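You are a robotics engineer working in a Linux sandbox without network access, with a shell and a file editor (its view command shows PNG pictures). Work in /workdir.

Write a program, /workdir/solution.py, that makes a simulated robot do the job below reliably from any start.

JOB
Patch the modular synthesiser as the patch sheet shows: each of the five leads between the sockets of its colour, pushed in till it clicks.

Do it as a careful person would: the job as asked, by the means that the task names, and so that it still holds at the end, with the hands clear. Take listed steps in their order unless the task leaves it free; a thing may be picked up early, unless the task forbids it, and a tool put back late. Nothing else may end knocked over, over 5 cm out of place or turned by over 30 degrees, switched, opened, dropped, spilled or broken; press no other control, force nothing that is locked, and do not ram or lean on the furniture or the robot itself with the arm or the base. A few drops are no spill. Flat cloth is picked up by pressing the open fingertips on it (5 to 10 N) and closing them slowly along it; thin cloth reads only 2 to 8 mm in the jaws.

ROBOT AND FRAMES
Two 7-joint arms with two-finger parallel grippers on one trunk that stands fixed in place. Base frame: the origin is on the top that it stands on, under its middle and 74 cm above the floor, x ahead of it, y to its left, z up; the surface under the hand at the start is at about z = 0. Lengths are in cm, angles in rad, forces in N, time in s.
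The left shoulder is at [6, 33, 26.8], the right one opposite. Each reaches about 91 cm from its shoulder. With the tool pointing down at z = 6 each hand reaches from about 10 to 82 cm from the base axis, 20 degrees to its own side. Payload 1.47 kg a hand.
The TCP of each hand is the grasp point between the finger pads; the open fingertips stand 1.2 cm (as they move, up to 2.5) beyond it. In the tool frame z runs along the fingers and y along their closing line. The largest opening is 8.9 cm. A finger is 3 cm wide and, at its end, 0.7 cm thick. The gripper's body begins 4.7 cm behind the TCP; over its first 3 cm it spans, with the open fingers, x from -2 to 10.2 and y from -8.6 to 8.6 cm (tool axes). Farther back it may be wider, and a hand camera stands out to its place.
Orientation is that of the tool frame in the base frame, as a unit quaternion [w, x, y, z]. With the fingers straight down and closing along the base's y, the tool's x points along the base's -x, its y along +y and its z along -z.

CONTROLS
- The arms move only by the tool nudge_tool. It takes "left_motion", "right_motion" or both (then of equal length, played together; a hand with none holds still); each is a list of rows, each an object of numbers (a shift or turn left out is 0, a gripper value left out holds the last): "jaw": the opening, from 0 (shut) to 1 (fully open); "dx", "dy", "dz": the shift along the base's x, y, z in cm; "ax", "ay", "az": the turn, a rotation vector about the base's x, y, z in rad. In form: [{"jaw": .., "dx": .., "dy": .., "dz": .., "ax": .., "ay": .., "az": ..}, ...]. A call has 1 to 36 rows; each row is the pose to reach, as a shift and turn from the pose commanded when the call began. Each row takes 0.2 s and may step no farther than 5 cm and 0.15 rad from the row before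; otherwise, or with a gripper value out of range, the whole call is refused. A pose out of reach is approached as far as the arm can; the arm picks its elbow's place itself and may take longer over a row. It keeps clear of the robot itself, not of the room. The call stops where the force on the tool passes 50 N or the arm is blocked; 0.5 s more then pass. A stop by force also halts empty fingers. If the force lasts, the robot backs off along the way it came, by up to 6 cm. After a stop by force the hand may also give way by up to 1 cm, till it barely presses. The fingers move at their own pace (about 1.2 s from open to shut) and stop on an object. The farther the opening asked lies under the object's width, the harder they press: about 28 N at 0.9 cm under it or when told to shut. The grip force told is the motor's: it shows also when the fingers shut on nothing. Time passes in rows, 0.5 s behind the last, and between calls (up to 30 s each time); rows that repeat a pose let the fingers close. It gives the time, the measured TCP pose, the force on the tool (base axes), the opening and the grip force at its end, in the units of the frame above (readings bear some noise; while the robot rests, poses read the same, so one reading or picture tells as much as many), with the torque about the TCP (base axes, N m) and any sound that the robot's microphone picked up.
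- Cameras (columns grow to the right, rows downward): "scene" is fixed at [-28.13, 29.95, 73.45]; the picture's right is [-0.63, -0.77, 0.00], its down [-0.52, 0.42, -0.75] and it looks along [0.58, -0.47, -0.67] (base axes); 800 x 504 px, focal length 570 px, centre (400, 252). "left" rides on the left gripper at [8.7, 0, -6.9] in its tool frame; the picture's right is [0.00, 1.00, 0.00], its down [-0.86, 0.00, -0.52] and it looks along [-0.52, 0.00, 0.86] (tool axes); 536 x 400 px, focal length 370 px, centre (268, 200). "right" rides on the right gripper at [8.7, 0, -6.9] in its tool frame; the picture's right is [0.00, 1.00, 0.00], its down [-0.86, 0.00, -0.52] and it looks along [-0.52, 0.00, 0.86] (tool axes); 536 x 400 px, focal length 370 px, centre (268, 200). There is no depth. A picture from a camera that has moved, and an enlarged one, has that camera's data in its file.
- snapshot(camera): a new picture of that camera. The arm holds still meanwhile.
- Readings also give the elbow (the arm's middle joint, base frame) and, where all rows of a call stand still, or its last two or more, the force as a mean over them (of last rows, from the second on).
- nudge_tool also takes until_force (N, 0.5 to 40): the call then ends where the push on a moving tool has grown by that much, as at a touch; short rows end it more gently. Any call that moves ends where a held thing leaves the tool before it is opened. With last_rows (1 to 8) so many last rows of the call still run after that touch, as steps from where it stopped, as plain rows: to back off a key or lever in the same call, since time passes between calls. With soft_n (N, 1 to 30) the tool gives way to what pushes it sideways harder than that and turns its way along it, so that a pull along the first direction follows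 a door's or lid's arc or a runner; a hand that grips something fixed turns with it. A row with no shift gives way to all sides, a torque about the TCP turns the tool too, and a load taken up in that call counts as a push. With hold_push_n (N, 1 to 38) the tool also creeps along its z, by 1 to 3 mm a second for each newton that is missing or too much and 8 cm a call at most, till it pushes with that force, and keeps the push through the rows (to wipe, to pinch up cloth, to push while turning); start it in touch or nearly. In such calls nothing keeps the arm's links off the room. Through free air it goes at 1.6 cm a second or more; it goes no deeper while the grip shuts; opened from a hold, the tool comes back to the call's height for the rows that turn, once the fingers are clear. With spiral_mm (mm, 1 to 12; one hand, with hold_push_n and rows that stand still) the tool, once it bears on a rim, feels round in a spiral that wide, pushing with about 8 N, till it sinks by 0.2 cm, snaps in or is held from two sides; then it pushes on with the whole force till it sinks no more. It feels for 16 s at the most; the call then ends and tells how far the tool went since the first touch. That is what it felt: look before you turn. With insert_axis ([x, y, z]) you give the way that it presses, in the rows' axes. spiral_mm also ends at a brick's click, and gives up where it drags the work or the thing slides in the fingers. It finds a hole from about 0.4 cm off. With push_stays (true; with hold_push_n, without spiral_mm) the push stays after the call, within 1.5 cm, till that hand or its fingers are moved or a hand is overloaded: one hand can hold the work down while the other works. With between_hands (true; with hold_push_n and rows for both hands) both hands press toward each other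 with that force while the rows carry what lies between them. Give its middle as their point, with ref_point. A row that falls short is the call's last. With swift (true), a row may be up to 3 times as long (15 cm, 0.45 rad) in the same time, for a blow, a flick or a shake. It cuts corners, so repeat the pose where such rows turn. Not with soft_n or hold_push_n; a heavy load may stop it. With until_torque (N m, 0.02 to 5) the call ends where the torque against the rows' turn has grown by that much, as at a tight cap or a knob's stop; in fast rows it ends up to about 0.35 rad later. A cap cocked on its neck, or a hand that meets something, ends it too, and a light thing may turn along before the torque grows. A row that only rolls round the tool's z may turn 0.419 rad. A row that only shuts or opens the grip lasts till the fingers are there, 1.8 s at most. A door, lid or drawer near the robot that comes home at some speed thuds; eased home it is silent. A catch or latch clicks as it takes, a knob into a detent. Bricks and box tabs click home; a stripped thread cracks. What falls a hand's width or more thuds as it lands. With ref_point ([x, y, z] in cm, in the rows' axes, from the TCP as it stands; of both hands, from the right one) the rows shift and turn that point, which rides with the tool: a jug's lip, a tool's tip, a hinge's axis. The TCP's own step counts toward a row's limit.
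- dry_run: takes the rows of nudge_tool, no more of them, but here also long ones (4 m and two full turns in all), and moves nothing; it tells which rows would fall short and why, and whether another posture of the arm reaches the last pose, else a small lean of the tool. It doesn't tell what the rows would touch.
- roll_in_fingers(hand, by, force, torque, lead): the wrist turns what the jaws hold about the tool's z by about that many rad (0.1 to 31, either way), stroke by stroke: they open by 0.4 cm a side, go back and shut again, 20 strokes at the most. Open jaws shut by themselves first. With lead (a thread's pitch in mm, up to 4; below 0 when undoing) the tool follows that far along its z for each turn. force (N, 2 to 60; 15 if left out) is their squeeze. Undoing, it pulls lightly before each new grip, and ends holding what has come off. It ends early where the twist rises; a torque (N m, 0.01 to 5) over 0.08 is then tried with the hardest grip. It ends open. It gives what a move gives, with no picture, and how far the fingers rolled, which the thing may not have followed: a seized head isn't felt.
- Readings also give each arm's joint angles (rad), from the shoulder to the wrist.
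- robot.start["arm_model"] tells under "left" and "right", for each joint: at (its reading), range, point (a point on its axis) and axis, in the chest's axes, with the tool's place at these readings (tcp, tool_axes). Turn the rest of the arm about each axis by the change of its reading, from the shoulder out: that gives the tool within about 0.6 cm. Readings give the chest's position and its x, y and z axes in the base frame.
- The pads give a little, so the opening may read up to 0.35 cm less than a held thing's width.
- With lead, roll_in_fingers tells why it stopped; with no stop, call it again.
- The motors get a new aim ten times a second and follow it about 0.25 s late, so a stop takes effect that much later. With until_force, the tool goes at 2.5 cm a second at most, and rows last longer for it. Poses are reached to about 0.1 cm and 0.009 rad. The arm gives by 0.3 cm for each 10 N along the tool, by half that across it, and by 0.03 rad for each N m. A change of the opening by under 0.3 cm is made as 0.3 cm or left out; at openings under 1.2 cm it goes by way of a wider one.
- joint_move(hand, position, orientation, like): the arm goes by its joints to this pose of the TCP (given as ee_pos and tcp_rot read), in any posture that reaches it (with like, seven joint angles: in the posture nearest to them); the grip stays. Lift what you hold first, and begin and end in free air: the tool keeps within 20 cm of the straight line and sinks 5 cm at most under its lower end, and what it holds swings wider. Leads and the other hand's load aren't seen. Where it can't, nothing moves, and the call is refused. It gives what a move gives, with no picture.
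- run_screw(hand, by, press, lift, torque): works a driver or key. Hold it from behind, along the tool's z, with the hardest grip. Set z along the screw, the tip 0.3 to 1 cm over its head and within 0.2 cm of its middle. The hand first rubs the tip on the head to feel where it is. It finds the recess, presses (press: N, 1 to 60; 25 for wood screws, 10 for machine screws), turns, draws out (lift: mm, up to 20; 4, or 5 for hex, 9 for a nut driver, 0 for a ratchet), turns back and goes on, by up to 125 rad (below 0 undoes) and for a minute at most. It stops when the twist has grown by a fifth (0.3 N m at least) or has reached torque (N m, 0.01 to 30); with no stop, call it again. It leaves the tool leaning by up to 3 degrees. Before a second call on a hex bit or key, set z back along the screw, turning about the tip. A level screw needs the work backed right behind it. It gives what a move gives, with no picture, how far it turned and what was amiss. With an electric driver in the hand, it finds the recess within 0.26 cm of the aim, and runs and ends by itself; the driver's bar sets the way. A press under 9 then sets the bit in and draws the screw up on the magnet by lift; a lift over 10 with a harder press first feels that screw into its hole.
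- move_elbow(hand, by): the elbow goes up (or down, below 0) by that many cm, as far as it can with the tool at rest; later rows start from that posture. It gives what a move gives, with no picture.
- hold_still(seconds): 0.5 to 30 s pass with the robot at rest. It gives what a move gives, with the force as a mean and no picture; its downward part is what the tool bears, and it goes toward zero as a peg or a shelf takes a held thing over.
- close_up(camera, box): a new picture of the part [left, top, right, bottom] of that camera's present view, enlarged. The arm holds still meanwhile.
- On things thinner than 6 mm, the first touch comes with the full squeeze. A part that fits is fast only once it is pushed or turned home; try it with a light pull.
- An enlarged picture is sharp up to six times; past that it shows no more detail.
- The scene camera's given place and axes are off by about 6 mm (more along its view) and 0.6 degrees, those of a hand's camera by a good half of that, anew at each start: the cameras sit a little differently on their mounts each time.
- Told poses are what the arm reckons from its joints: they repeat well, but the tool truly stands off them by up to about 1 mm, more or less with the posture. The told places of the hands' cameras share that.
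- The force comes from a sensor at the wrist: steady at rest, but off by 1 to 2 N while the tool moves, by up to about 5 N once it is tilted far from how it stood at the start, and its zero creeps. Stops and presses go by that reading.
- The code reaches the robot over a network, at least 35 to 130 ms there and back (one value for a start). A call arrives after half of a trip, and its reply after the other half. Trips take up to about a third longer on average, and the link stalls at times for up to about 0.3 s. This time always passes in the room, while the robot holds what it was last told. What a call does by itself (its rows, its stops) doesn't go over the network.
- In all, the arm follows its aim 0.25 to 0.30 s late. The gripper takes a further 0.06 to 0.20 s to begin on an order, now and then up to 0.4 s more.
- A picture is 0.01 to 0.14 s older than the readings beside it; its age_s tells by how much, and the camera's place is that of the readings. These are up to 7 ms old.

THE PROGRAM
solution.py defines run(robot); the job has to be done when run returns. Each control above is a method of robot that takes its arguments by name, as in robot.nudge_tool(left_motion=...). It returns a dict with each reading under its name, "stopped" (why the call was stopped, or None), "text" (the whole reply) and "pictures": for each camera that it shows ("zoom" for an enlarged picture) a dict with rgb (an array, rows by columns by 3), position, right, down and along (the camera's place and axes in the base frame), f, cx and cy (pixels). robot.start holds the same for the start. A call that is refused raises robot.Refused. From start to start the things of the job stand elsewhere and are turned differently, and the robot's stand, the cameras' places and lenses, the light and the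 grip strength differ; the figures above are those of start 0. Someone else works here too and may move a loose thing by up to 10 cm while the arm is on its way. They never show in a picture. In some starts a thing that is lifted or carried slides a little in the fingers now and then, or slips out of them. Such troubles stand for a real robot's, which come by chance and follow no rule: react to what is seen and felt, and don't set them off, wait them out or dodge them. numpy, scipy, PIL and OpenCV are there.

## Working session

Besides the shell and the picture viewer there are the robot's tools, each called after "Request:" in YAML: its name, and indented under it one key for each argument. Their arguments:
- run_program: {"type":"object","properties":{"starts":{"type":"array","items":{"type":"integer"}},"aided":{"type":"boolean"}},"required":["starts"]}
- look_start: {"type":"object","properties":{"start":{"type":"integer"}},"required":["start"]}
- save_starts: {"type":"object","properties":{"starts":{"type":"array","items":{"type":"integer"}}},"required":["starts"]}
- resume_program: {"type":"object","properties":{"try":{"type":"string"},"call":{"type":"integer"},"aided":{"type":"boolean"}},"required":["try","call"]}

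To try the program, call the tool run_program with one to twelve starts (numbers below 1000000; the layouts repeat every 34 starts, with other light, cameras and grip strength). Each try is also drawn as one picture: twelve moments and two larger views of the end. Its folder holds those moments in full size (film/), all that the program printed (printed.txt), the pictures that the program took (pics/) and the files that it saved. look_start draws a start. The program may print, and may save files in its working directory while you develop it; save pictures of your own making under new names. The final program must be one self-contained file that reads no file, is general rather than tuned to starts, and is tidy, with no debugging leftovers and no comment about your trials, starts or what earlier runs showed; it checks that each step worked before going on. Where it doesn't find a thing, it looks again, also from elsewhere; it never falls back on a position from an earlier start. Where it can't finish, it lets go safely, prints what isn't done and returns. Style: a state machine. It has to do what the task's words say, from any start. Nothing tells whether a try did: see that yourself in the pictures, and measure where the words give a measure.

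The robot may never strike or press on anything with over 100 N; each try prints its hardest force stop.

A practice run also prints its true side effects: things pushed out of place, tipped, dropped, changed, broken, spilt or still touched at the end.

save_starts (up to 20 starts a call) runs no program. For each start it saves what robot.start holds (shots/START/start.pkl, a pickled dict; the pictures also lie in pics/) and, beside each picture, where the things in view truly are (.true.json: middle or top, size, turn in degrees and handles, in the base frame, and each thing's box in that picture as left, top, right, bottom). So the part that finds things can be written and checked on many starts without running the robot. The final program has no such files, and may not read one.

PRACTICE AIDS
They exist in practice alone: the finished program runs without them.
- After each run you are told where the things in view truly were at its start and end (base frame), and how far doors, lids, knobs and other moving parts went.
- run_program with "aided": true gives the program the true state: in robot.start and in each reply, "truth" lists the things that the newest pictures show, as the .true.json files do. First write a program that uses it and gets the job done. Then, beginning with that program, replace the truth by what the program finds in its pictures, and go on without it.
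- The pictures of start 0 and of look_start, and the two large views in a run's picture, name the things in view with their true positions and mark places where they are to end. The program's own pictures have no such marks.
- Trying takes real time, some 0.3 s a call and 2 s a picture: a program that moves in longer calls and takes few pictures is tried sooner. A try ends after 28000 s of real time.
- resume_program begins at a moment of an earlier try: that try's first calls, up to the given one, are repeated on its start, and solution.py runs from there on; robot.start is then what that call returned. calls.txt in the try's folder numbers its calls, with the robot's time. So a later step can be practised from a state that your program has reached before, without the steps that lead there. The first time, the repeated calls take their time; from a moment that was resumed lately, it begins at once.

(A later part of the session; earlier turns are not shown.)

```bash
cd /workdir; wc -l src/*.py; cat mk.sh; cat all15.sh
```

```text
  222 src/a_geom.py
  305 src/b_motion.py
   71 src/c_view.py
  107 src/d_synth.py
   53 src/e_sheet.py
  321 src/f_plug.py
  167 src/g_eyes.py
  279 src/h_plan.py
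  521 src/j_job.py
 2046 total
# usage: mk.sh [python line ...]  -> dev build
cat src/[a-z]_*.py dev.py > solution.py
for l in "$@"; do echo "$l" >> solution.py; done
python -c "import ast;ast.parse(open('solution.py').read())"
export OMP_NUM_THREADS=1 OPENBLAS_NUM_THREADS=1; python t15.py "range(0,34,2)" > tmp/o0 & python t15.py "range(1,34,2)" > tmp/o1; wait; sort -n tmp/o0 tmp/o1
```

```bash
cd /workdir; cat src/h_plan.py
```

```text
# ----------------------------------------------------------------- planning

PIN_JAW, BARREL_JAW, CATCH_JAW, LOOK_JAW = 2.0, 2.6, 3.4, 5.0
LIFT_Z, HANG_Z = 42.0, 52.0
# Where the free plug hangs: this far behind the holder's TCP and this far below it.
HANG_BACK, HANG_DOWN = 11.4, 30.3
CATCH_SLANT, TAKE_SLANT = 24.0, 15.0


def pin_grip(plug, skew, tilt):
    """The pose that pinches a lying plug's pin, with the camera beyond its tip."""
    level = heading(azimuth_of(plug.axis))
    room = 0.14 + BARREL_RADIUS * (np.sin(np.radians(abs(skew))) + np.tan(np.radians(-tilt)))
    point = plug.front + room * level
    height = max(0.5, plug.along(PIN_LENGTH / 2)[2])
    return pose_at(np.r_[point[:2], height], azimuth_of(level) + skew, tilt,
                   ref=(-FINGER_HALF, 0, FINGER_REACH - min(0.48, height - 0.14)))


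def side_grip(plug, skew, tilt):
    """The pose that takes a lying plug across its barrel."""
    middle = plug.along(-BARREL_LENGTH / 2)
    corner = np.r_[middle[:2], max(0.15, middle[2] - 0.48)]
    return pose_at(corner, azimuth_of(plug.axis) + skew, tilt, ref=(FINGER_HALF * np.sign(tilt), 0, FINGER_REACH))


def barrel_grip(plug, azimuth, slant, twist=0.0):
    """The pose that takes a plug from behind, slanted so that its cord passes the hand."""
    closing = heading(azimuth - 90)
    closing = turn(np.radians(twist) * plug.axis) @ unit(closing - (closing @ plug.axis) * plug.axis)
    outward = np.cross(closing, plug.axis)
    sin, cos = np.sin(np.radians(slant)), np.cos(np.radians(slant))
    axes = np.c_[sin * plug.axis + cos * outward, closing, cos * plug.axis - sin * outward]
    aside = 0.5 * (slant >= CATCH_SLANT)
    ends = plug.along(-(FINGER_HALF + aside) * sin - 0.2)
    return np.r_[ends - axes @ (-aside, 0, FINGER_REACH), angles_of(axes, azimuth)]


def between_pads(plug):
    """A plug in the tool's frame, once the fingers have centred it."""
    return Plug(plug.front * [1, 0, 1], plug.axis * [1, 0, 1])


def held_at(slant):
    plug = Plug(np.zeros(3), -UP)
    return plug.in_tool(barrel_grip(plug, 0, slant))


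def slant_of(held):
    return np.degrees(np.arctan2(held.axis[0], held.axis[2]))


def upright(held, front, azimuth):
    """The pose that holds a plug upright with its barrel's front at a point."""
    return pose_at(front, azimuth, slant_of(held), ref=held.front)


def lowest_corner(pose):
    """The height of the fingertips."""
    return to_base(pose, [(x, 0, FINGER_REACH) for x in (-FINGER_HALF, FINGER_HALF)])[:, 2].min()


def backed(pose, x=0.0, y=0.0, z=0.0):
    """A pose shifted along the tool's own axes."""
    return np.r_[to_base(pose, (x, y, z)), pose[3:]]


def hanging_from(pose):
    return Plug(pose[:3] - HANG_BACK * heading(pose[3]) - HANG_DOWN * UP, -UP)


def hanging_cord(pose):
    """Points of the lead that hangs from a hand."""
    return np.array([pose[:3] - back * heading(pose[3]) - down * UP for back, down in
                     [(5, 2.5), (8, 4), (10.5, 7)] + [(HANG_BACK + 0.7, down) for down in range(10, 33, 3)]])


def table_approach(grip, back):
    """The poses from which a lying plug is looked at, and the grip itself."""
    return [shifted(grip, 12 * UP - back * heading(grip[3])), shifted(grip, 5.5 * UP), grip]


def catch_approach(grip):
    """The poses from which a hanging plug is looked at, and the grip itself."""
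    ahead = heading(grip[3])
    return [shifted(backed(grip, y=y), 3 * ahead + 8 * UP) for y in (-4.5, 4.5)] \
        + [shifted(grip, 3.5 * ahead + 1.5 * UP), grip]


def take_approach(grip):
    """The way to a plug in the other hand: two of its poses are for looking."""
    return [backed(grip, y=y, z=z) for y, z in ((-3, -9), (-3, -4.5), (3, -4.5), (0, -3.5), (0, 0))]


def first(options):
    return next(iter(options), None)


class Planner:
    """Chooses poses that the arms reach and that keep clear of things."""

    def __init__(self, arms, room):
        self.arms, self.room = arms, room

    def socket(self, index, height=0.0):
        return self.room.synth.to_base(SOCKETS[index], PANEL_Z + height)

    # Plugs on the table.

    def seizing(self, hand, grip, jaw):
        """The posture in which a hand begins its way to a grip on the table, or None."""
        for back in (4, 0):
            above, *down = table_approach(grip, back)
            for start, _ in self.arms.stances(hand, above, self.arms.home, down, jaw):
                return start
        return None

    def pinch(self, holder, plug):
        """The cost of the best pinch of a lying plug's pin, its angles and its posture, or None."""
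        for cost, angles in sorted((abs(skew) / 10 - tilt / 6, (skew, tilt))
                                   for skew in (0, 9, -9, 16, -16) for tilt in (0, -8)):
            start = self.seizing(holder, pin_grip(plug, *angles), PIN_JAW)
            if start is not None:
                return cost, angles, start
        return None

    def clamp(self, hand, plug):
        """The same for a grip on its barrel."""
        for cost, angles in sorted((abs(wrap(2 * skew)) / 25 + abs(tilt) / 30 + (skew > 90) / 2, (skew, tilt))
                                   for skew in (0, 12, -12, 180, 192, 168) for tilt in (0, -25, -38, -52, 25)):
            start = self.seizing(hand, side_grip(plug, *angles), BARREL_JAW)
            if start is not None:
                return cost, angles, start
        return None

    def places(self, near, holders, others):
        """Places near a plug, best first, where it could lie so that a holder can pinch its pin."""
        others = np.array([p.along(-d) for p in others for d in range(-1, 15, 2)] + [(0, 0, 99)])
        options = []
        for x, aside, spin in itertools.product(range(16, 32, 3), range(-27, 28, 3), (0, 25, -25, 50, -50)):
            laid = Plug((x, near.front[1] + aside, BARREL_RADIUS + 0.1), heading(azimuth_of(near.axis) + spin))
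            line = laid.along(np.array([[3], [0], [-3], [-6], [-9]]))
            case = box_distance(self.room.synth.to_local(line), np.r_[-CASE_HALF, -9], np.r_[CASE_HALF, 9])
            if case.min() > 3.5 and self.room.sheet_distance(line).min() > 2 and abs(laid.front[1]) < 53:
                crowding = max(0, 4.5 - ball_distance(line[:3], np.zeros(3), others, 0))
                options.append((np.linalg.norm(laid.front - near.front) / 8 + abs(spin) / 40 + crowding, spin, laid))
        for _, spin, laid in sorted(options, key=lambda option: option[0])[:200]:
            if any(all(self.seizing(h, shifted(pin_grip(laid, skew, 0), (-1, aside, 0)), PIN_JAW) is not None
                       for skew, aside in ((8, 1), (-8, -1))) for h in holders):
                yield spin, laid

    def clearing(self, hand, held, holders, others):
        """Steps that move a plug, just taken from the table, to such a place."""
        here = self.arms.pose[hand]
        for spin, laid in self.places(held.in_base(here), holders, others):
            down = pose_at(laid.front, here[3] + spin, *here[4:], ref=held.front)
            for height in (3.0, 8.0):
                steps = [shifted(here, height * UP), shifted(down, height * UP), down]
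                if self.arms.can_follow(hand, steps + [shifted(down, 12 * UP)]):
                    return steps
        raise Trouble("there is no place to lay the plug down")

    def laying(self, hand, held, others):
        """The posture from which a lead that hangs from a hand is laid out on the table, and the steps."""
        side = SIDE[hand]
        near = Plug((22, self.room.synth.origin[1] + 26 * side, 0), (0, -side, 0))
        for _, laid in self.places(near, HANDS, others):
            down = pose_at(laid.front + 0.5 * UP, azimuth_of(laid.axis), -45, ref=held.front)
            steps = [shifted(down, 22 * UP - 13 * laid.axis), shifted(down, 3 * UP), down]
            above = np.r_[steps[0][:2], LIFT_Z, down[3], 0, 0]
            for start, _ in self.arms.stances(hand, above, self.arms.q, steps + [shifted(down, 12 * UP)]):
                return start, steps
        raise Trouble("there is no place to lay the lead down")

    def lift(self, hand, straight=False):
        """The pose to which a hand draws a lead up."""
        here, shoulder = self.arms.pose[hand], self.arms.chain[hand].shoulder
        x = here[0] if straight else 22
        places = sorted(itertools.product((x, x - 4, x + 4, x + 8), here[1] + np.arange(-36, 37, 6)),
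                        key=lambda p: abs(p[0] - x) + abs(p[1] - here[1]))
        for place, share in itertools.product(places, (0, 1)):
            swing = wrap(azimuth_of(place - shoulder[:2]) - azimuth_of(here[:3] - shoulder))
            goal = np.r_[place, LIFT_Z, here[3] + share * swing, 0, 0]
            if self.arms.can_follow(hand, [goal]):
                return goal
        raise Trouble("there is no way to lift the lead")

    # Plugs in the hands.

    def azimuths(self, socket, held, mate, taken):
        """Azimuths for pushing a plug home, best first, with its cord leading toward `mate`."""
        ideal = azimuth_of(self.socket(socket) - mate)
        cords = np.array([self.socket(i, h) for i in taken for h in (1, 3, 5, 7, 9)]).reshape(-1, 3)
        options = []
        for off in (0, 20, -20, 40, -40, 55, -55, 70, -70):
            pose = upright(held, self.socket(socket), ideal + off)
            balls = to_base(pose, HAND_BALLS[:, :3] + np.outer(HAND_BALLS[:, 4], [0, BARREL_JAW, 0]))
            gaps = np.linalg.norm(balls[:, None] - cords, axis=-1) - HAND_BALLS[:, 3:4] - 0.6
            crowding = np.maximum(0, 1.5 - gaps.min(0)).reshape(-1, 5).max(1).sum()
            options.append((abs(off) / 60 + crowding, ideal + off))
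        return [azimuth for _, azimuth in sorted(options)]

    def descent(self, socket, held, azimuth, heights):
        """The poses down to a socket, and those that leave it again."""
        poses = [upright(held, self.socket(socket, height), azimuth) for height in heights]
        return poses + retreat(poses[-1])

    def carries(self, holder, socket, held, taken, q, margin=0.1):
        """Steps of both hands to the first socket, and the postures after them."""
        inserter, side = OTHER[holder], SIDE[holder]
        jaws = {holder: 0.4, inserter: BARREL_JAW}
        for azimuth in self.azimuths(socket, held, self.socket(socket) + (0, side, 0), taken):
            poses = self.descent(socket, held, azimuth, (18, 8, 0))
            if not self.arms.trace([{inserter: pose} for pose in poses], {inserter: q[inserter]}, jaws, margin):
                continue
            for tilt, toward in itertools.product((0, 25), 90 * side + np.array([0, 20, -20, 40, -40])):
                escort = np.r_[self.socket(socket, 28.5 - tilt / 6) + 11.5 * heading(toward), toward, tilt, 0]
                steps = [{inserter: pose, holder: shifted(escort, lift * UP)}
                         for pose, lift in zip(poses, (14, 4, 0, 0, 0))]
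                last = abs(wrap(toward - azimuth - 180)) <= 72 and self.arms.trace(steps, q, jaws, margin)
                if last:
                    yield steps, last
                    break

    def catches(self, holder, ends, taken, pinched, sideways=0):
        """The holder's pose and both postures for catching the free plug, with all that follows in reach.

        The inserter faces the holder, or comes that many degrees from the side.
        """
        arms, inserter, side = self.arms, OTHER[holder], SIDE[holder]
        best = np.clip(self.room.synth.origin[1] + 12 * side, -14, 22)
        escort = np.r_[self.socket(ends[0], 25) + (0, 11.5 * side, 0), 90 * side, 25, 0]
        if not any(first(self.takes(holder, ends, taken, pinched, {holder: q}))
                   for q, _ in arms.stances(holder, escort, {})):
            return
        angles = [(toward - 180 + sideways, toward) for toward in (90, 65, 115, 45, 135)] if sideways \
            else [(-90, 90), (-65, 90), (-90, 65), (-65, 65)]
        for aside, (azimuth, toward) in itertools.product((0, -6, 6, -12, 12, -20, 20), angles):
            hang = np.r_[(22, best + side * aside, HANG_Z) + HANG_BACK * heading(side * toward), side * toward, 0, 0]
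            look, *then = catch_approach(barrel_grip(hanging_from(hang), side * azimuth, CATCH_SLANT))
            holding = first(arms.stances(holder, hang, arms.home))
            catching = holding and first(arms.stances(inserter, look, {holder: holding[0]}, then, CATCH_JAW))
            if catching:
                q = {holder: holding[0], inserter: catching[1]}
                carry = first(self.carries(holder, ends[0], held_at(CATCH_SLANT), taken, q, 0.25))
                if carry and first(self.takes(holder, ends, taken, pinched, carry[1])):
                    yield hang, side * azimuth, {holder: holding[0], inserter: catching[0]}

    def takes(self, holder, ends, taken, pinched, q):
        """Ways to hand the second plug over: the holder's pose, the grip's angles, the inserter's posture."""
        arms, inserter, side = self.arms, OTHER[holder], SIDE[holder]
        for twist, (away, ahead), off in itertools.product((0, 35, -35), ((10, 0), (5, 0), (10, 6)),
                                                           (0, 20, -20, 40, -40)):
            azimuth = 90 * side + off
            place = self.socket(ends[0], 19) + away * heading(azimuth) + (ahead, 0, 0)
            offer = pose_at(place, azimuth, 30, ref=pinched.front)
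            offering = arms.trace([{holder: offer}], q, {holder: 0.4}, 0.25)
            if not offering or not arms.trace([{holder: backed(offer, x=3, z=-3)}], offering):
                continue
            start, *then = take_approach(barrel_grip(pinched.in_base(offer), azimuth, TAKE_SLANT, twist))
            for begin, end in arms.stances(inserter, start, offering, then, CATCH_JAW):
                if self.second(inserter, ends, held_at(TAKE_SLANT), taken, {**arms.home, inserter: end}, 0.25):
                    yield offer, (azimuth, TAKE_SLANT, twist), begin

    def second(self, inserter, ends, held, taken, q, margin=0.1):
        """The poses on the way to the second socket, or None."""
        for azimuth in self.azimuths(ends[1], held, self.socket(ends[0]), {*taken, ends[0]}):
            poses = self.descent(ends[1], held, azimuth, (13, 7, 0))
            if self.arms.trace([{inserter: pose} for pose in poses], q, {inserter: BARREL_JAW}, margin):
                return poses
        return None


def retreat(pose):
    """The poses by which open fingers leave a plug that stands upright."""
    ahead = heading(pose[3])
    return [shifted(pose, 2.5 * ahead + 4 * UP), shifted(pose, 2.5 * ahead + 18 * UP)]
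```

```bash
cd /workdir; cat src/j_job.py
```

```text
# ------------------------------------------------------------------ the job

MOST_STEPS, MOST_TROUBLES, MOST_TRIES = 140, 25, 9
ENTERED = 0.55  # a pin that is this deep is in its socket


class State(enum.Enum):
    SURVEY = enum.auto()
    SEARCH = enum.auto()
    CHOOSE = enum.auto()
    CLEAR = enum.auto()
    PICK = enum.auto()
    CATCH = enum.auto()
    INSERT_FIRST = enum.auto()
    TAKE = enum.auto()
    INSERT_SECOND = enum.auto()
    VERIFY = enum.auto()
    RECOVER = enum.auto()
    UNPLUG = enum.auto()
    PUT_BACK = enum.auto()
    FINISH = enum.auto()
    DONE = enum.auto()


class Job:
    """The state machine.  Each state is the method of its name, and gives the next state."""

    def __init__(self, robot):
        self.room = Room()
        self.arms = Arms(robot, self.room)
        self.eyes = Eyes(self.arms, self.room)
        self.plan = Planner(self.arms, self.room)
        self.state = State.SURVEY
        self.steps = self.troubles = 0
        self.tries = dict.fromkeys(COLOURS, 0)
        self.patch, self.surveyed = None, set()
        self.seated = {}
        self.lying = {colour: [] for colour in COLOURS}
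        self.piles = set()
        # The lead in work: who holds and who inserts, and where its plugs sit in their hands.
        self.colour = self.ends = self.target = self.pinched = self.held = None
        self.holder, self.inserter = self.holders = HANDS
        self.setbacks = self.misses = 0

    def run(self):
        while self.state is not State.DONE:
            self.step()

    def step(self):
        self.steps += 1
        if self.steps > MOST_STEPS or self.troubles > MOST_TROUBLES:
            self.state = State.FINISH
        try:
            self.state = getattr(self, self.state.name.lower())()
        except Trouble as trouble:
            print(f"{self.state.name}: {trouble}")
            self.troubles += 1
            self.setbacks += 1
            self.state = State.RECOVER

    def missing(self):
        """The leads that are not in yet, those with the shortest span first."""
        spans = {c: np.linalg.norm(np.subtract(*SOCKETS[ends])) for c, ends in self.patch.items()}
        return sorted((c for c, ends in self.patch.items() if any(i not in self.seated for i in ends)),
                      key=spans.get)

    def ends_for(self, holder, colour):
        """A lead's sockets in the order in which they are filled."""
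        return sorted(self.patch[colour], key=lambda i: (i not in self.seated, SIDE[holder] * SOCKETS[i][1]))

    # Finding things.

    def survey(self):
        """Find the synthesiser, read the sheet and note where the plugs lie."""
        arms = self.arms
        if self.steps == 1:
            arms.move({h: shifted(arms.pose[h], (-8 * (arms.pose[h][0] > 25), 0, 7)) for h in HANDS})
        for hand in HANDS:
            arms.go_home(hand)
        hand = HANDS[self.troubles % 2 - 1]
        self.eyes.find_synth(hand)
        self.patch = self.patch or self.eyes.read_patch(hand)
        for hand in (hand, OTHER[hand]):
            if hand not in self.surveyed:
                self.eyes.calibrate(hand)
                self.scan(hand)
                self.surveyed.add(hand)
            arms.go_home(hand)
        return State.CHOOSE

    def search(self):
        """Look over the table again for leads that are not where they were."""
        self.relocate(self.holder)
        for hand in (self.holder, self.inserter):
            if not all(self.lying[colour] for colour in self.missing()):
                self.scan(hand, thorough=True)
            self.arms.go_home(hand)
        for colour in self.missing():
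            self.tries[colour] += 3 * (not self.lying[colour])
        return State.CHOOSE

    def relocate(self, hand):
        """Find the synthesiser anew from above.  Gives the picture."""
        self.arms.go_home(OTHER[hand])
        for view in self.eyes.panel_views(hand):
            if self.eyes.place_synth(view, 0.3, self.seated):
                return view
        return self.eyes.find_synth(hand)

    def scan(self, hand, thorough=False):
        """Note the plugs that lie on one hand's side."""
        for count, view in enumerate(self.eyes.table_views(hand), 1):
            self.note(view)
            counts = [len(self.lying[colour]) for colour in self.missing()]
            if count >= 2 and 1 not in counts and not (thorough and 0 in counts):
                break

    def note(self, view):
        found = {colour: self.eyes.lying_plugs(view, colour)[:2] for colour in self.missing()}
        self.piles |= tangles(view, found)
        for colour, plugs in found.items():
            for plug in self.lying[colour]:
                if all(np.linalg.norm(plug.front - new.front) > 2.5 for new in plugs):
                    plugs.append(plug)
            self.lying[colour] = plugs[:2]

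    def choose(self):
        """Decide on the next lead, the plug to take and the hand that takes it."""
        todo = [colour for colour in self.missing() if self.tries[colour] < MOST_TRIES]
        if not todo or "pop" in self.arms.sounds:
            return State.VERIFY
        seen = [colour for colour in todo if self.lying[colour]]
        if not seen:
            return State.SEARCH
        self.colour = min(seen, key=lambda c: sum((upper, c) in self.piles for upper in seen) + self.tries[c] // 3)
        self.tries[self.colour] += 1
        self.setbacks = self.misses = 0
        plugs = self.lying[self.colour]
        pinched = Plug((-FINGER_HALF - 0.15, 0, FINGER_REACH - 0.5), (1, 0, 0))
        self.holders = [h for h in HANDS
                        if first(self.plan.catches(h, self.ends_for(h, self.colour), self.seated, pinched))]
        for state, hands, grip in ((State.PICK, self.holders, self.plan.pinch), (State.CLEAR, HANDS, self.plan.clamp)):
            options = []
            for hand, plug in itertools.product(hands, plugs):
                option = None if state is State.PICK and plug.neighbours & set(todo) else grip(hand, plug)
                if option:
                    options.append((option[0] + abs(plug.front[1] - 33 * SIDE[hand]) / 40, hand, plug, *option[1:]))
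            if options:
                _, self.holder, *self.target = min(options, key=lambda option: option[0])
                self.inserter, self.ends = OTHER[self.holder], self.ends_for(self.holder, self.colour)
                return state
        self.lying[self.colour] = []
        raise Trouble(f"the {self.colour} lead is out of reach")

    # Taking a lead from the table.

    def seize(self, grip_of, jaw, width):
        """Close the holder's fingers on the chosen plug.  Gives the plug in its frame, or None."""
        arms, hand, (plug, angles, posture) = self.arms, self.holder, self.target
        arms.go_home(self.inserter)
        arms.grip(hand, LOOK_JAW)
        self.swing(hand, posture)
        above = arms.pose[hand]
        self.lying[self.colour].remove(plug)
        seen, like = self.eyes.refine_lying(hand, self.colour, plug)
        if seen is not None:
            arms.move({hand: table_approach(grip_of(seen, *angles), 0)[1]}, rest=1)
            seen, like = self.eyes.refine_lying(hand, self.colour, seen, [like])
        if seen is None:
            arms.move({hand: above}, OPENING, rest=3)
            self.note(self.eyes.look(hand))
            return None
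        self.lying[self.colour] = []
        grip = grip_of(seen, *angles)
        arms.grip(hand, jaw)
        if arms.move({hand: shifted(grip, 1.2 * UP)}, step=1.0, until_force=4):
            raise Trouble("something is in the way of the plug")
        if arms.move({hand: grip}, step=0.15, until_force=3):
            arms.move({hand: shifted(arms.pose[hand], 0.1 * UP)})
        arms.grip(hand, 0)
        self.expect_width(hand, width)
        return between_pads(seen.in_tool(arms.pose[hand]))

    def swing(self, hand, posture, floor=0.0, cord=NO_CORD):
        """Bring an arm to a posture, with its tool above `floor` and clear of the points of a cord."""
        self.room.cord = cord
        try:
            if not self.arms.swing(hand, posture, floor):
                raise Trouble(f"the {hand} hand has no clear way")
        finally:
            self.room.cord = NO_CORD

    def holds(self, hand, radius):
        return -0.2 < self.arms.width[hand] - 2 * radius < 0.15

    def expect_width(self, hand, radius):
        if not self.holds(hand, radius):
            raise Trouble(f"the {hand} hand does not hold the {self.colour} plug")

    def draw(self, hand, poses):
        """Move a hand that holds a lead, but do not pull hard on it."""
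        for pose in poses:
            stops = []
            while self.arms.move({hand: pose}, step=1.5, until_force=4.5):
                stops.append(self.arms.pose[hand][:3])
                if len(stops) > 6 or len(stops) > 1 and np.linalg.norm(stops[-1] - stops[-2]) < 1.5:
                    raise Trouble(f"the {self.colour} lead is caught")

    def others(self):
        return [plug for colour in self.missing() for plug in self.lying[colour]]

    def set_down(self, hand, held, steps):
        """Lay a held plug on the table and leave it there."""
        arms = self.arms
        self.draw(hand, steps[:-1])
        arms.move({hand: steps[-1]}, step=0.3, until_force=3)
        self.expect_width(hand, BARREL_RADIUS)
        laid = held.in_base(arms.pose[hand])
        self.lying[self.colour] = [Plug(np.r_[laid.front[:2], BARREL_RADIUS], heading(azimuth_of(laid.axis)))]
        arms.grip(hand, BARREL_JAW)
        arms.leave(hand, [shifted(arms.pose[hand], 12 * UP)])

    def clear(self):
        """Move a plug to where its pin can be pinched."""
        others = [plug for plug in self.others() if plug is not self.target[0]]
        # The lead's other plug follows along its cord.
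        others += [Plug(plug.along(10), plug.axis) for plug in self.lying[self.colour] if plug in others]
        held = self.seize(side_grip, BARREL_JAW, BARREL_RADIUS)
        if held is not None:
            self.set_down(self.holder, held, self.plan.clearing(self.holder, held, self.holders, others))
        return State.CHOOSE

    def pick(self):
        """The holder pinches a plug's pin and lifts the lead off the table."""
        arms, hand = self.arms, self.holder
        pinched = self.seize(pin_grip, PIN_JAW, PIN_RADIUS)
        if pinched is None:
            return State.CHOOSE
        down = arms.pose[hand]
        try:
            self.draw(hand, [shifted(down, 5.5 * UP)])
            self.draw(hand, [self.plan.lift(hand)])
        except Trouble:
            if self.holds(hand, PIN_RADIUS):
                arms.move({hand: shifted(down, 1.0 * UP)}, step=1.5, until_force=6)
            raise
        self.pinched = pinched
        return State.CATCH

    # Plugging a lead in.

    def catch(self):
        """The inserter takes the plug that hangs free."""
        arms, hand = self.arms, self.inserter
        # A kinked cord may bulge toward the hand and keep it from the plug: then it comes from another side.
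        plan = first(plan for sideways in np.roll((0, 80, -80), -self.misses)
                     for plan in self.plan.catches(self.holder, self.ends, self.seated, self.pinched, sideways))
        if plan is None:
            raise Trouble("there is no place to catch the plug")
        hang, azimuth, postures = plan
        self.swing(self.holder, postures[self.holder], min(LIFT_Z, arms.pose[self.holder][2]) - 3)
        arms.grip(hand, LOOK_JAW)
        self.swing(hand, postures[hand], cord=hanging_cord(hang))
        for wait in (1, 4, 6):
            arms.call("hold_still", seconds=wait)
            self.expect_width(self.holder, PIN_RADIUS)
            plug = self.hanging_plug(hanging_from(hang), azimuth)
            if plug is not None:
                break
        self.misses += 1
        if plug is None:
            raise Trouble(f"the {self.colour} plug does not hang still in view")
        self.grasp(plug, barrel_grip(plug, azimuth, CATCH_SLANT))
        self.misses -= 1
        return State.INSERT_FIRST

    def hanging_plug(self, plug, azimuth):
        """Look at the hanging plug from two sides and from close by.  Gives None if the pictures disagree."""
        seen = ()
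        for looks, doubt in ((slice(0, 2), (2.2, 2.2, 0.8)), (slice(2, 3), (0.2, 0.2, 0.2))):
            poses = catch_approach(barrel_grip(plug, azimuth, CATCH_SLANT))[looks]
            plug, seen = self.eyes.plug_in_air(self.inserter, self.colour, plug, poses, doubt, seen)
            if plug is None:
                break
        return plug

    def grasp(self, plug, grip, jaw=CATCH_JAW):
        """Close the inserter's fingers on a plug's barrel."""
        arms, hand = self.arms, self.inserter
        if abs(arms.width[hand] - jaw) > 0.3:
            arms.grip(hand, jaw)
        if arms.move({hand: grip}, step=1.0, until_force=4):
            raise Trouble("something is in the way of the plug")
        held = between_pads(plug.in_tool(arms.pose[hand]))
        arms.grip(hand, 0)
        self.expect_width(hand, BARREL_RADIUS)
        self.held = held

    def insert_first(self):
        arms, socket = self.arms, self.ends[0]
        for steps, postures in self.plan.carries(self.holder, socket, self.held, self.seated, arms.q):
            if first(self.plan.takes(self.holder, self.ends, self.seated, self.pinched, postures)):
                break
        else:
            raise Trouble("there is no way to the socket")
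        for step in steps[:2]:
            arms.move(step, step=2.5)
            self.expect_width(self.holder, PIN_RADIUS)
        self.insert(socket, {self.holder: steps[2][self.holder]})
        here = arms.pose[self.inserter]
        arms.leave(self.inserter, [shifted(here, 7 * heading(here[3]) + 2 * UP)])
        return State.TAKE

    def take(self):
        """The inserter takes the second plug over from the holder."""
        arms, holder, hand = self.arms, self.holder, self.inserter
        plan = first(self.plan.takes(holder, self.ends, self.seated, self.pinched, arms.q))
        if plan is None:
            raise Trouble("there is no place to hand the plug over")
        offer, angles, posture = plan
        arms.move({holder: offer}, step=2.5)
        plug = self.pinched.in_base(arms.pose[holder])
        self.swing(hand, posture, cord=np.array([self.plan.socket(self.ends[0], z) for z in range(4, 20, 2)]
                                                + [plug.along(-d) for d in (0, 2, 4)]))
        arms.grip(hand, LOOK_JAW)
        self.expect_width(holder, PIN_RADIUS)
        plug, _ = self.eyes.plug_in_air(hand, self.colour, plug, take_approach(barrel_grip(plug, *angles))[1:3],
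                                        (0.35, 0.35, 0.35))
        if plug is None:
            raise Trouble(f"the {self.colour} plug is not to be seen")
        *_, near, grip = take_approach(barrel_grip(plug, *angles))
        arms.move({hand: near})
        self.grasp(plug, grip)
        self.pinched = None
        arms.grip(holder, PIN_JAW)
        arms.move({holder: backed(arms.pose[holder], x=3, z=-3)}, step=1.5)
        arms.go_home(holder)
        return State.INSERT_SECOND

    def insert_second(self):
        arms, hand = self.arms, self.inserter
        poses = self.plan.second(hand, self.ends, self.held, self.seated, arms.q)
        if poses is None:
            raise Trouble("there is no way to the socket")
        for pose in poses[:2]:
            arms.move({hand: pose}, step=2.0)
        self.insert(self.ends[1], {})
        return State.CHOOSE

    def insert(self, socket, escort):
        """Push the held plug home from above its socket, and leave it."""
        arms, hand = self.arms, self.inserter
        self.expect_width(hand, BARREL_RADIUS)
        view = self.eyes.look(hand)
        if not self.eyes.follow_synth(view, self.seated) and self.setbacks % 2 == 0:
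            self.eyes.place_synth(view, 0.3, self.seated)
            raise Trouble("the synthesiser has moved")
        mouth = self.aim(socket, escort)
        if not self.push(mouth):
            raise Trouble(f"the {self.colour} plug does not click in")
        self.seated[socket], self.held, self.setbacks = self.colour, None, 0
        self.room.cord_height = 20.0
        arms.leave(hand, retreat(arms.pose[hand]))

    def aim(self, socket, escort):
        """Find where the pin's tip is, by a touch on the panel and a look.  Gives the socket's mouth."""
        arms, hand = self.arms, self.inserter
        azimuth = arms.pose[hand][3]

        def tip_at(point):
            return upright(self.held, point + PIN_LENGTH * UP, azimuth)

        spot = self.room.synth.to_base(SOCKETS[socket] - (1.4, 0), PANEL_Z)
        if arms.move({hand: tip_at(spot + 1.2 * UP), **escort}, step=1.5, until_force=5):
            arms.move({hand: shifted(arms.pose[hand], 0.3 * UP)})
        if not arms.move({hand: tip_at(spot - 1.0 * UP)}, step=0.1, until_force=3):
            raise Trouble("the pin does not meet the panel")
        touch = arms.pose[hand]
        arms.move({hand: shifted(touch, self.plan.socket(socket, 0.8) - spot)}, step=0.6, rest=1)
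        held, view = self.eyes.held_plug(hand, self.colour, self.held, PANEL_Z + arms.pose[hand][2] - touch[2])
        if held.score > 0.52:
            self.held = held
        if held is not self.held or not 0 < slant_of(held) < 38:
            raise Trouble(f"the {self.colour} plug sits badly in the fingers")
        return self.eyes.socket_place(view, socket)

    def push(self, mouth):
        """Bring the pin gently into its socket, push hard, and let go.  Tells whether it clicked home."""
        arms, hand = self.arms, self.inserter
        slant = slant_of(self.held) + (-0.5, -4, 3)[self.setbacks % 3]
        above = pose_at(mouth + 0.25 * UP, arms.pose[hand][3], slant, ref=self.held.along(PIN_LENGTH))
        arms.move({hand: above}, step=0.3, until_force=3)
        self.expect_width(hand, BARREL_RADIUS)
        arms.sounds.discard("snap")
        arms.move({hand: shifted(above, -1.5 * UP)}, step=0.08, attempts=0, until_force=10)
        if self.depth() < ENTERED:
            arms.move({hand: shifted(arms.pose[hand], max(0, self.depth()) * UP)})
            arms.feel_for_hole(hand)
        if self.depth() < ENTERED:
            return False
        for attempt, slack in enumerate((0.15, 0.15, 0.2, 0.3, 0.4)):
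            if attempt or not self.firm():
                arms.grip(hand, BARREL_JAW)
                standing = self.eyes.standing_plug(hand, self.colour, mouth)
                if "snap" in arms.sounds and standing.front[2] < PANEL_Z + slack:
                    return True
                self.grasp(standing, barrel_grip(standing, above[3], TAKE_SLANT), BARREL_JAW)
            arms.move({hand: shifted(arms.pose[hand], -2 * UP)}, step=0.1, attempts=0, until_force=28 + 2 * attempt)
        return False

    def firm(self):
        """Whether the held plug can be pushed home as it sits in the fingers."""
        pose = self.arms.pose[self.inserter]
        return slant_of(self.held) < 19 and lowest_corner(pose) > self.held.in_base(pose).front[2] + 0.05

    def depth(self):
        """How far the held plug's tip is under the panel."""
        return PANEL_Z - self.held.in_base(self.arms.pose[self.inserter]).along(PIN_LENGTH)[2]

    # Checking and putting things right.

    def verify(self):
        """See from above that no plug has come out again."""
        self.arms.sounds.clear()
        empty = self.eyes.free_sockets(self.relocate(self.inserter), self.seated)
        for socket in empty:
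            self.colour = self.seated.pop(socket)
        if empty:
            self.ends = self.ends_for(self.holder, self.colour)
            raise Trouble(f"the {self.colour} lead has come out")
        return State.CHOOSE if any(self.tries[c] < MOST_TRIES for c in self.missing()) else State.FINISH

    def withdraw(self, hand):
        """Open a hand and take it out of the way."""
        arms = self.arms
        if not arms.at_home(hand):
            arms.grip(hand, max(BARREL_JAW, arms.width[hand]))
            arms.leave(hand, retreat(arms.pose[hand]))
            arms.go_home(hand)

    def recover(self):
        """Take the empty hands out of the way, and go on from what the others still hold."""
        arms = self.arms
        arms.call("hold_still", seconds=1)
        started = self.ends is not None and [socket in self.seated for socket in self.ends] == [True, False]
        if self.held and self.holds(self.inserter, BARREL_RADIUS):
            arms.leave(self.inserter, [shifted(arms.pose[self.inserter], 4 * UP)])
        else:
            self.held = None
        if self.held and (self.setbacks > 6 or not 0 < slant_of(self.held) < 38):
            self.held = None
        if not self.holds(self.holder, PIN_RADIUS) or self.setbacks > 6:
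            self.pinched = None
        if self.held and not started and self.pinched and self.setbacks % 3 == 0:
            self.held = None
        if not self.held:
            self.withdraw(self.inserter)
        if self.pinched:
            return State.TAKE if started else State.INSERT_FIRST if self.held else State.CATCH
        self.withdraw(self.holder)
        if self.held:
            return State.INSERT_SECOND if started else State.PUT_BACK
        if len(self.surveyed) < 2:
            return State.SURVEY
        return State.UNPLUG if started and self.setbacks < 10 else State.SEARCH

    def unplug(self):
        """Pull out the one seated plug of a lead whose other plug is loose."""
        arms, socket = self.arms, self.ends[0]
        if socket in self.eyes.free_sockets(self.relocate(self.inserter), self.seated):
            del self.seated[socket]
            return State.SEARCH
        held, taken = held_at(CATCH_SLANT), set(self.seated) - {socket}
        mate = self.plan.socket(socket) + (0, SIDE[self.holder], 0)
        for hand, azimuth in itertools.product((self.inserter, self.holder),
                                               self.plan.azimuths(socket, held, mate, taken)):
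            grip, near, above = self.plan.descent(socket, held, azimuth, (0,))
            if first(arms.stances(hand, above, arms.home, [near, grip, shifted(grip, 30 * UP)], BARREL_JAW)):
                break
        else:
            raise Trouble("there is no way to the plug")
        self.holder, self.inserter = OTHER[hand], hand
        arms.go_home(self.holder)
        arms.grip(hand, CATCH_JAW)
        if not arms.travel(hand, above, [near, grip, shifted(grip, 30 * UP)], BARREL_JAW):
            raise Trouble("there is no way to the plug")
        arms.move({hand: near}, step=1.5)
        self.grasp(Plug(self.plan.socket(socket), -UP), grip)
        arms.move({hand: shifted(grip, 2.5 * UP)}, step=0.5)
        arms.sounds.discard("pop")
        del self.seated[socket]
        return State.PUT_BACK

    def put_back(self):
        """Lay the lead that hangs from the inserter on the table, to begin anew with it."""
        arms, hand = self.arms, self.inserter
        self.draw(hand, [self.plan.lift(hand, straight=True)])
        posture, steps = self.plan.laying(hand, self.held, self.others())
        self.swing(hand, posture, LIFT_Z - 4)
        self.set_down(hand, self.held, steps)
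        self.held = None
        self.lying[self.colour] = []
        self.holder, self.inserter = hand, OTHER[hand]
        return State.SEARCH

    def finish(self):
        """Take both hands clear and tell what is not done."""
        for hand in (self.inserter, self.holder):
            try:
                self.withdraw(hand)
            except Trouble as trouble:
                print(trouble)
        missing = self.missing() if self.patch else COLOURS
        print("Not patched: " + ", ".join(missing) if missing else "All five leads are patched.")
        return State.DONE


def run(robot):
    Job(robot).run()
```

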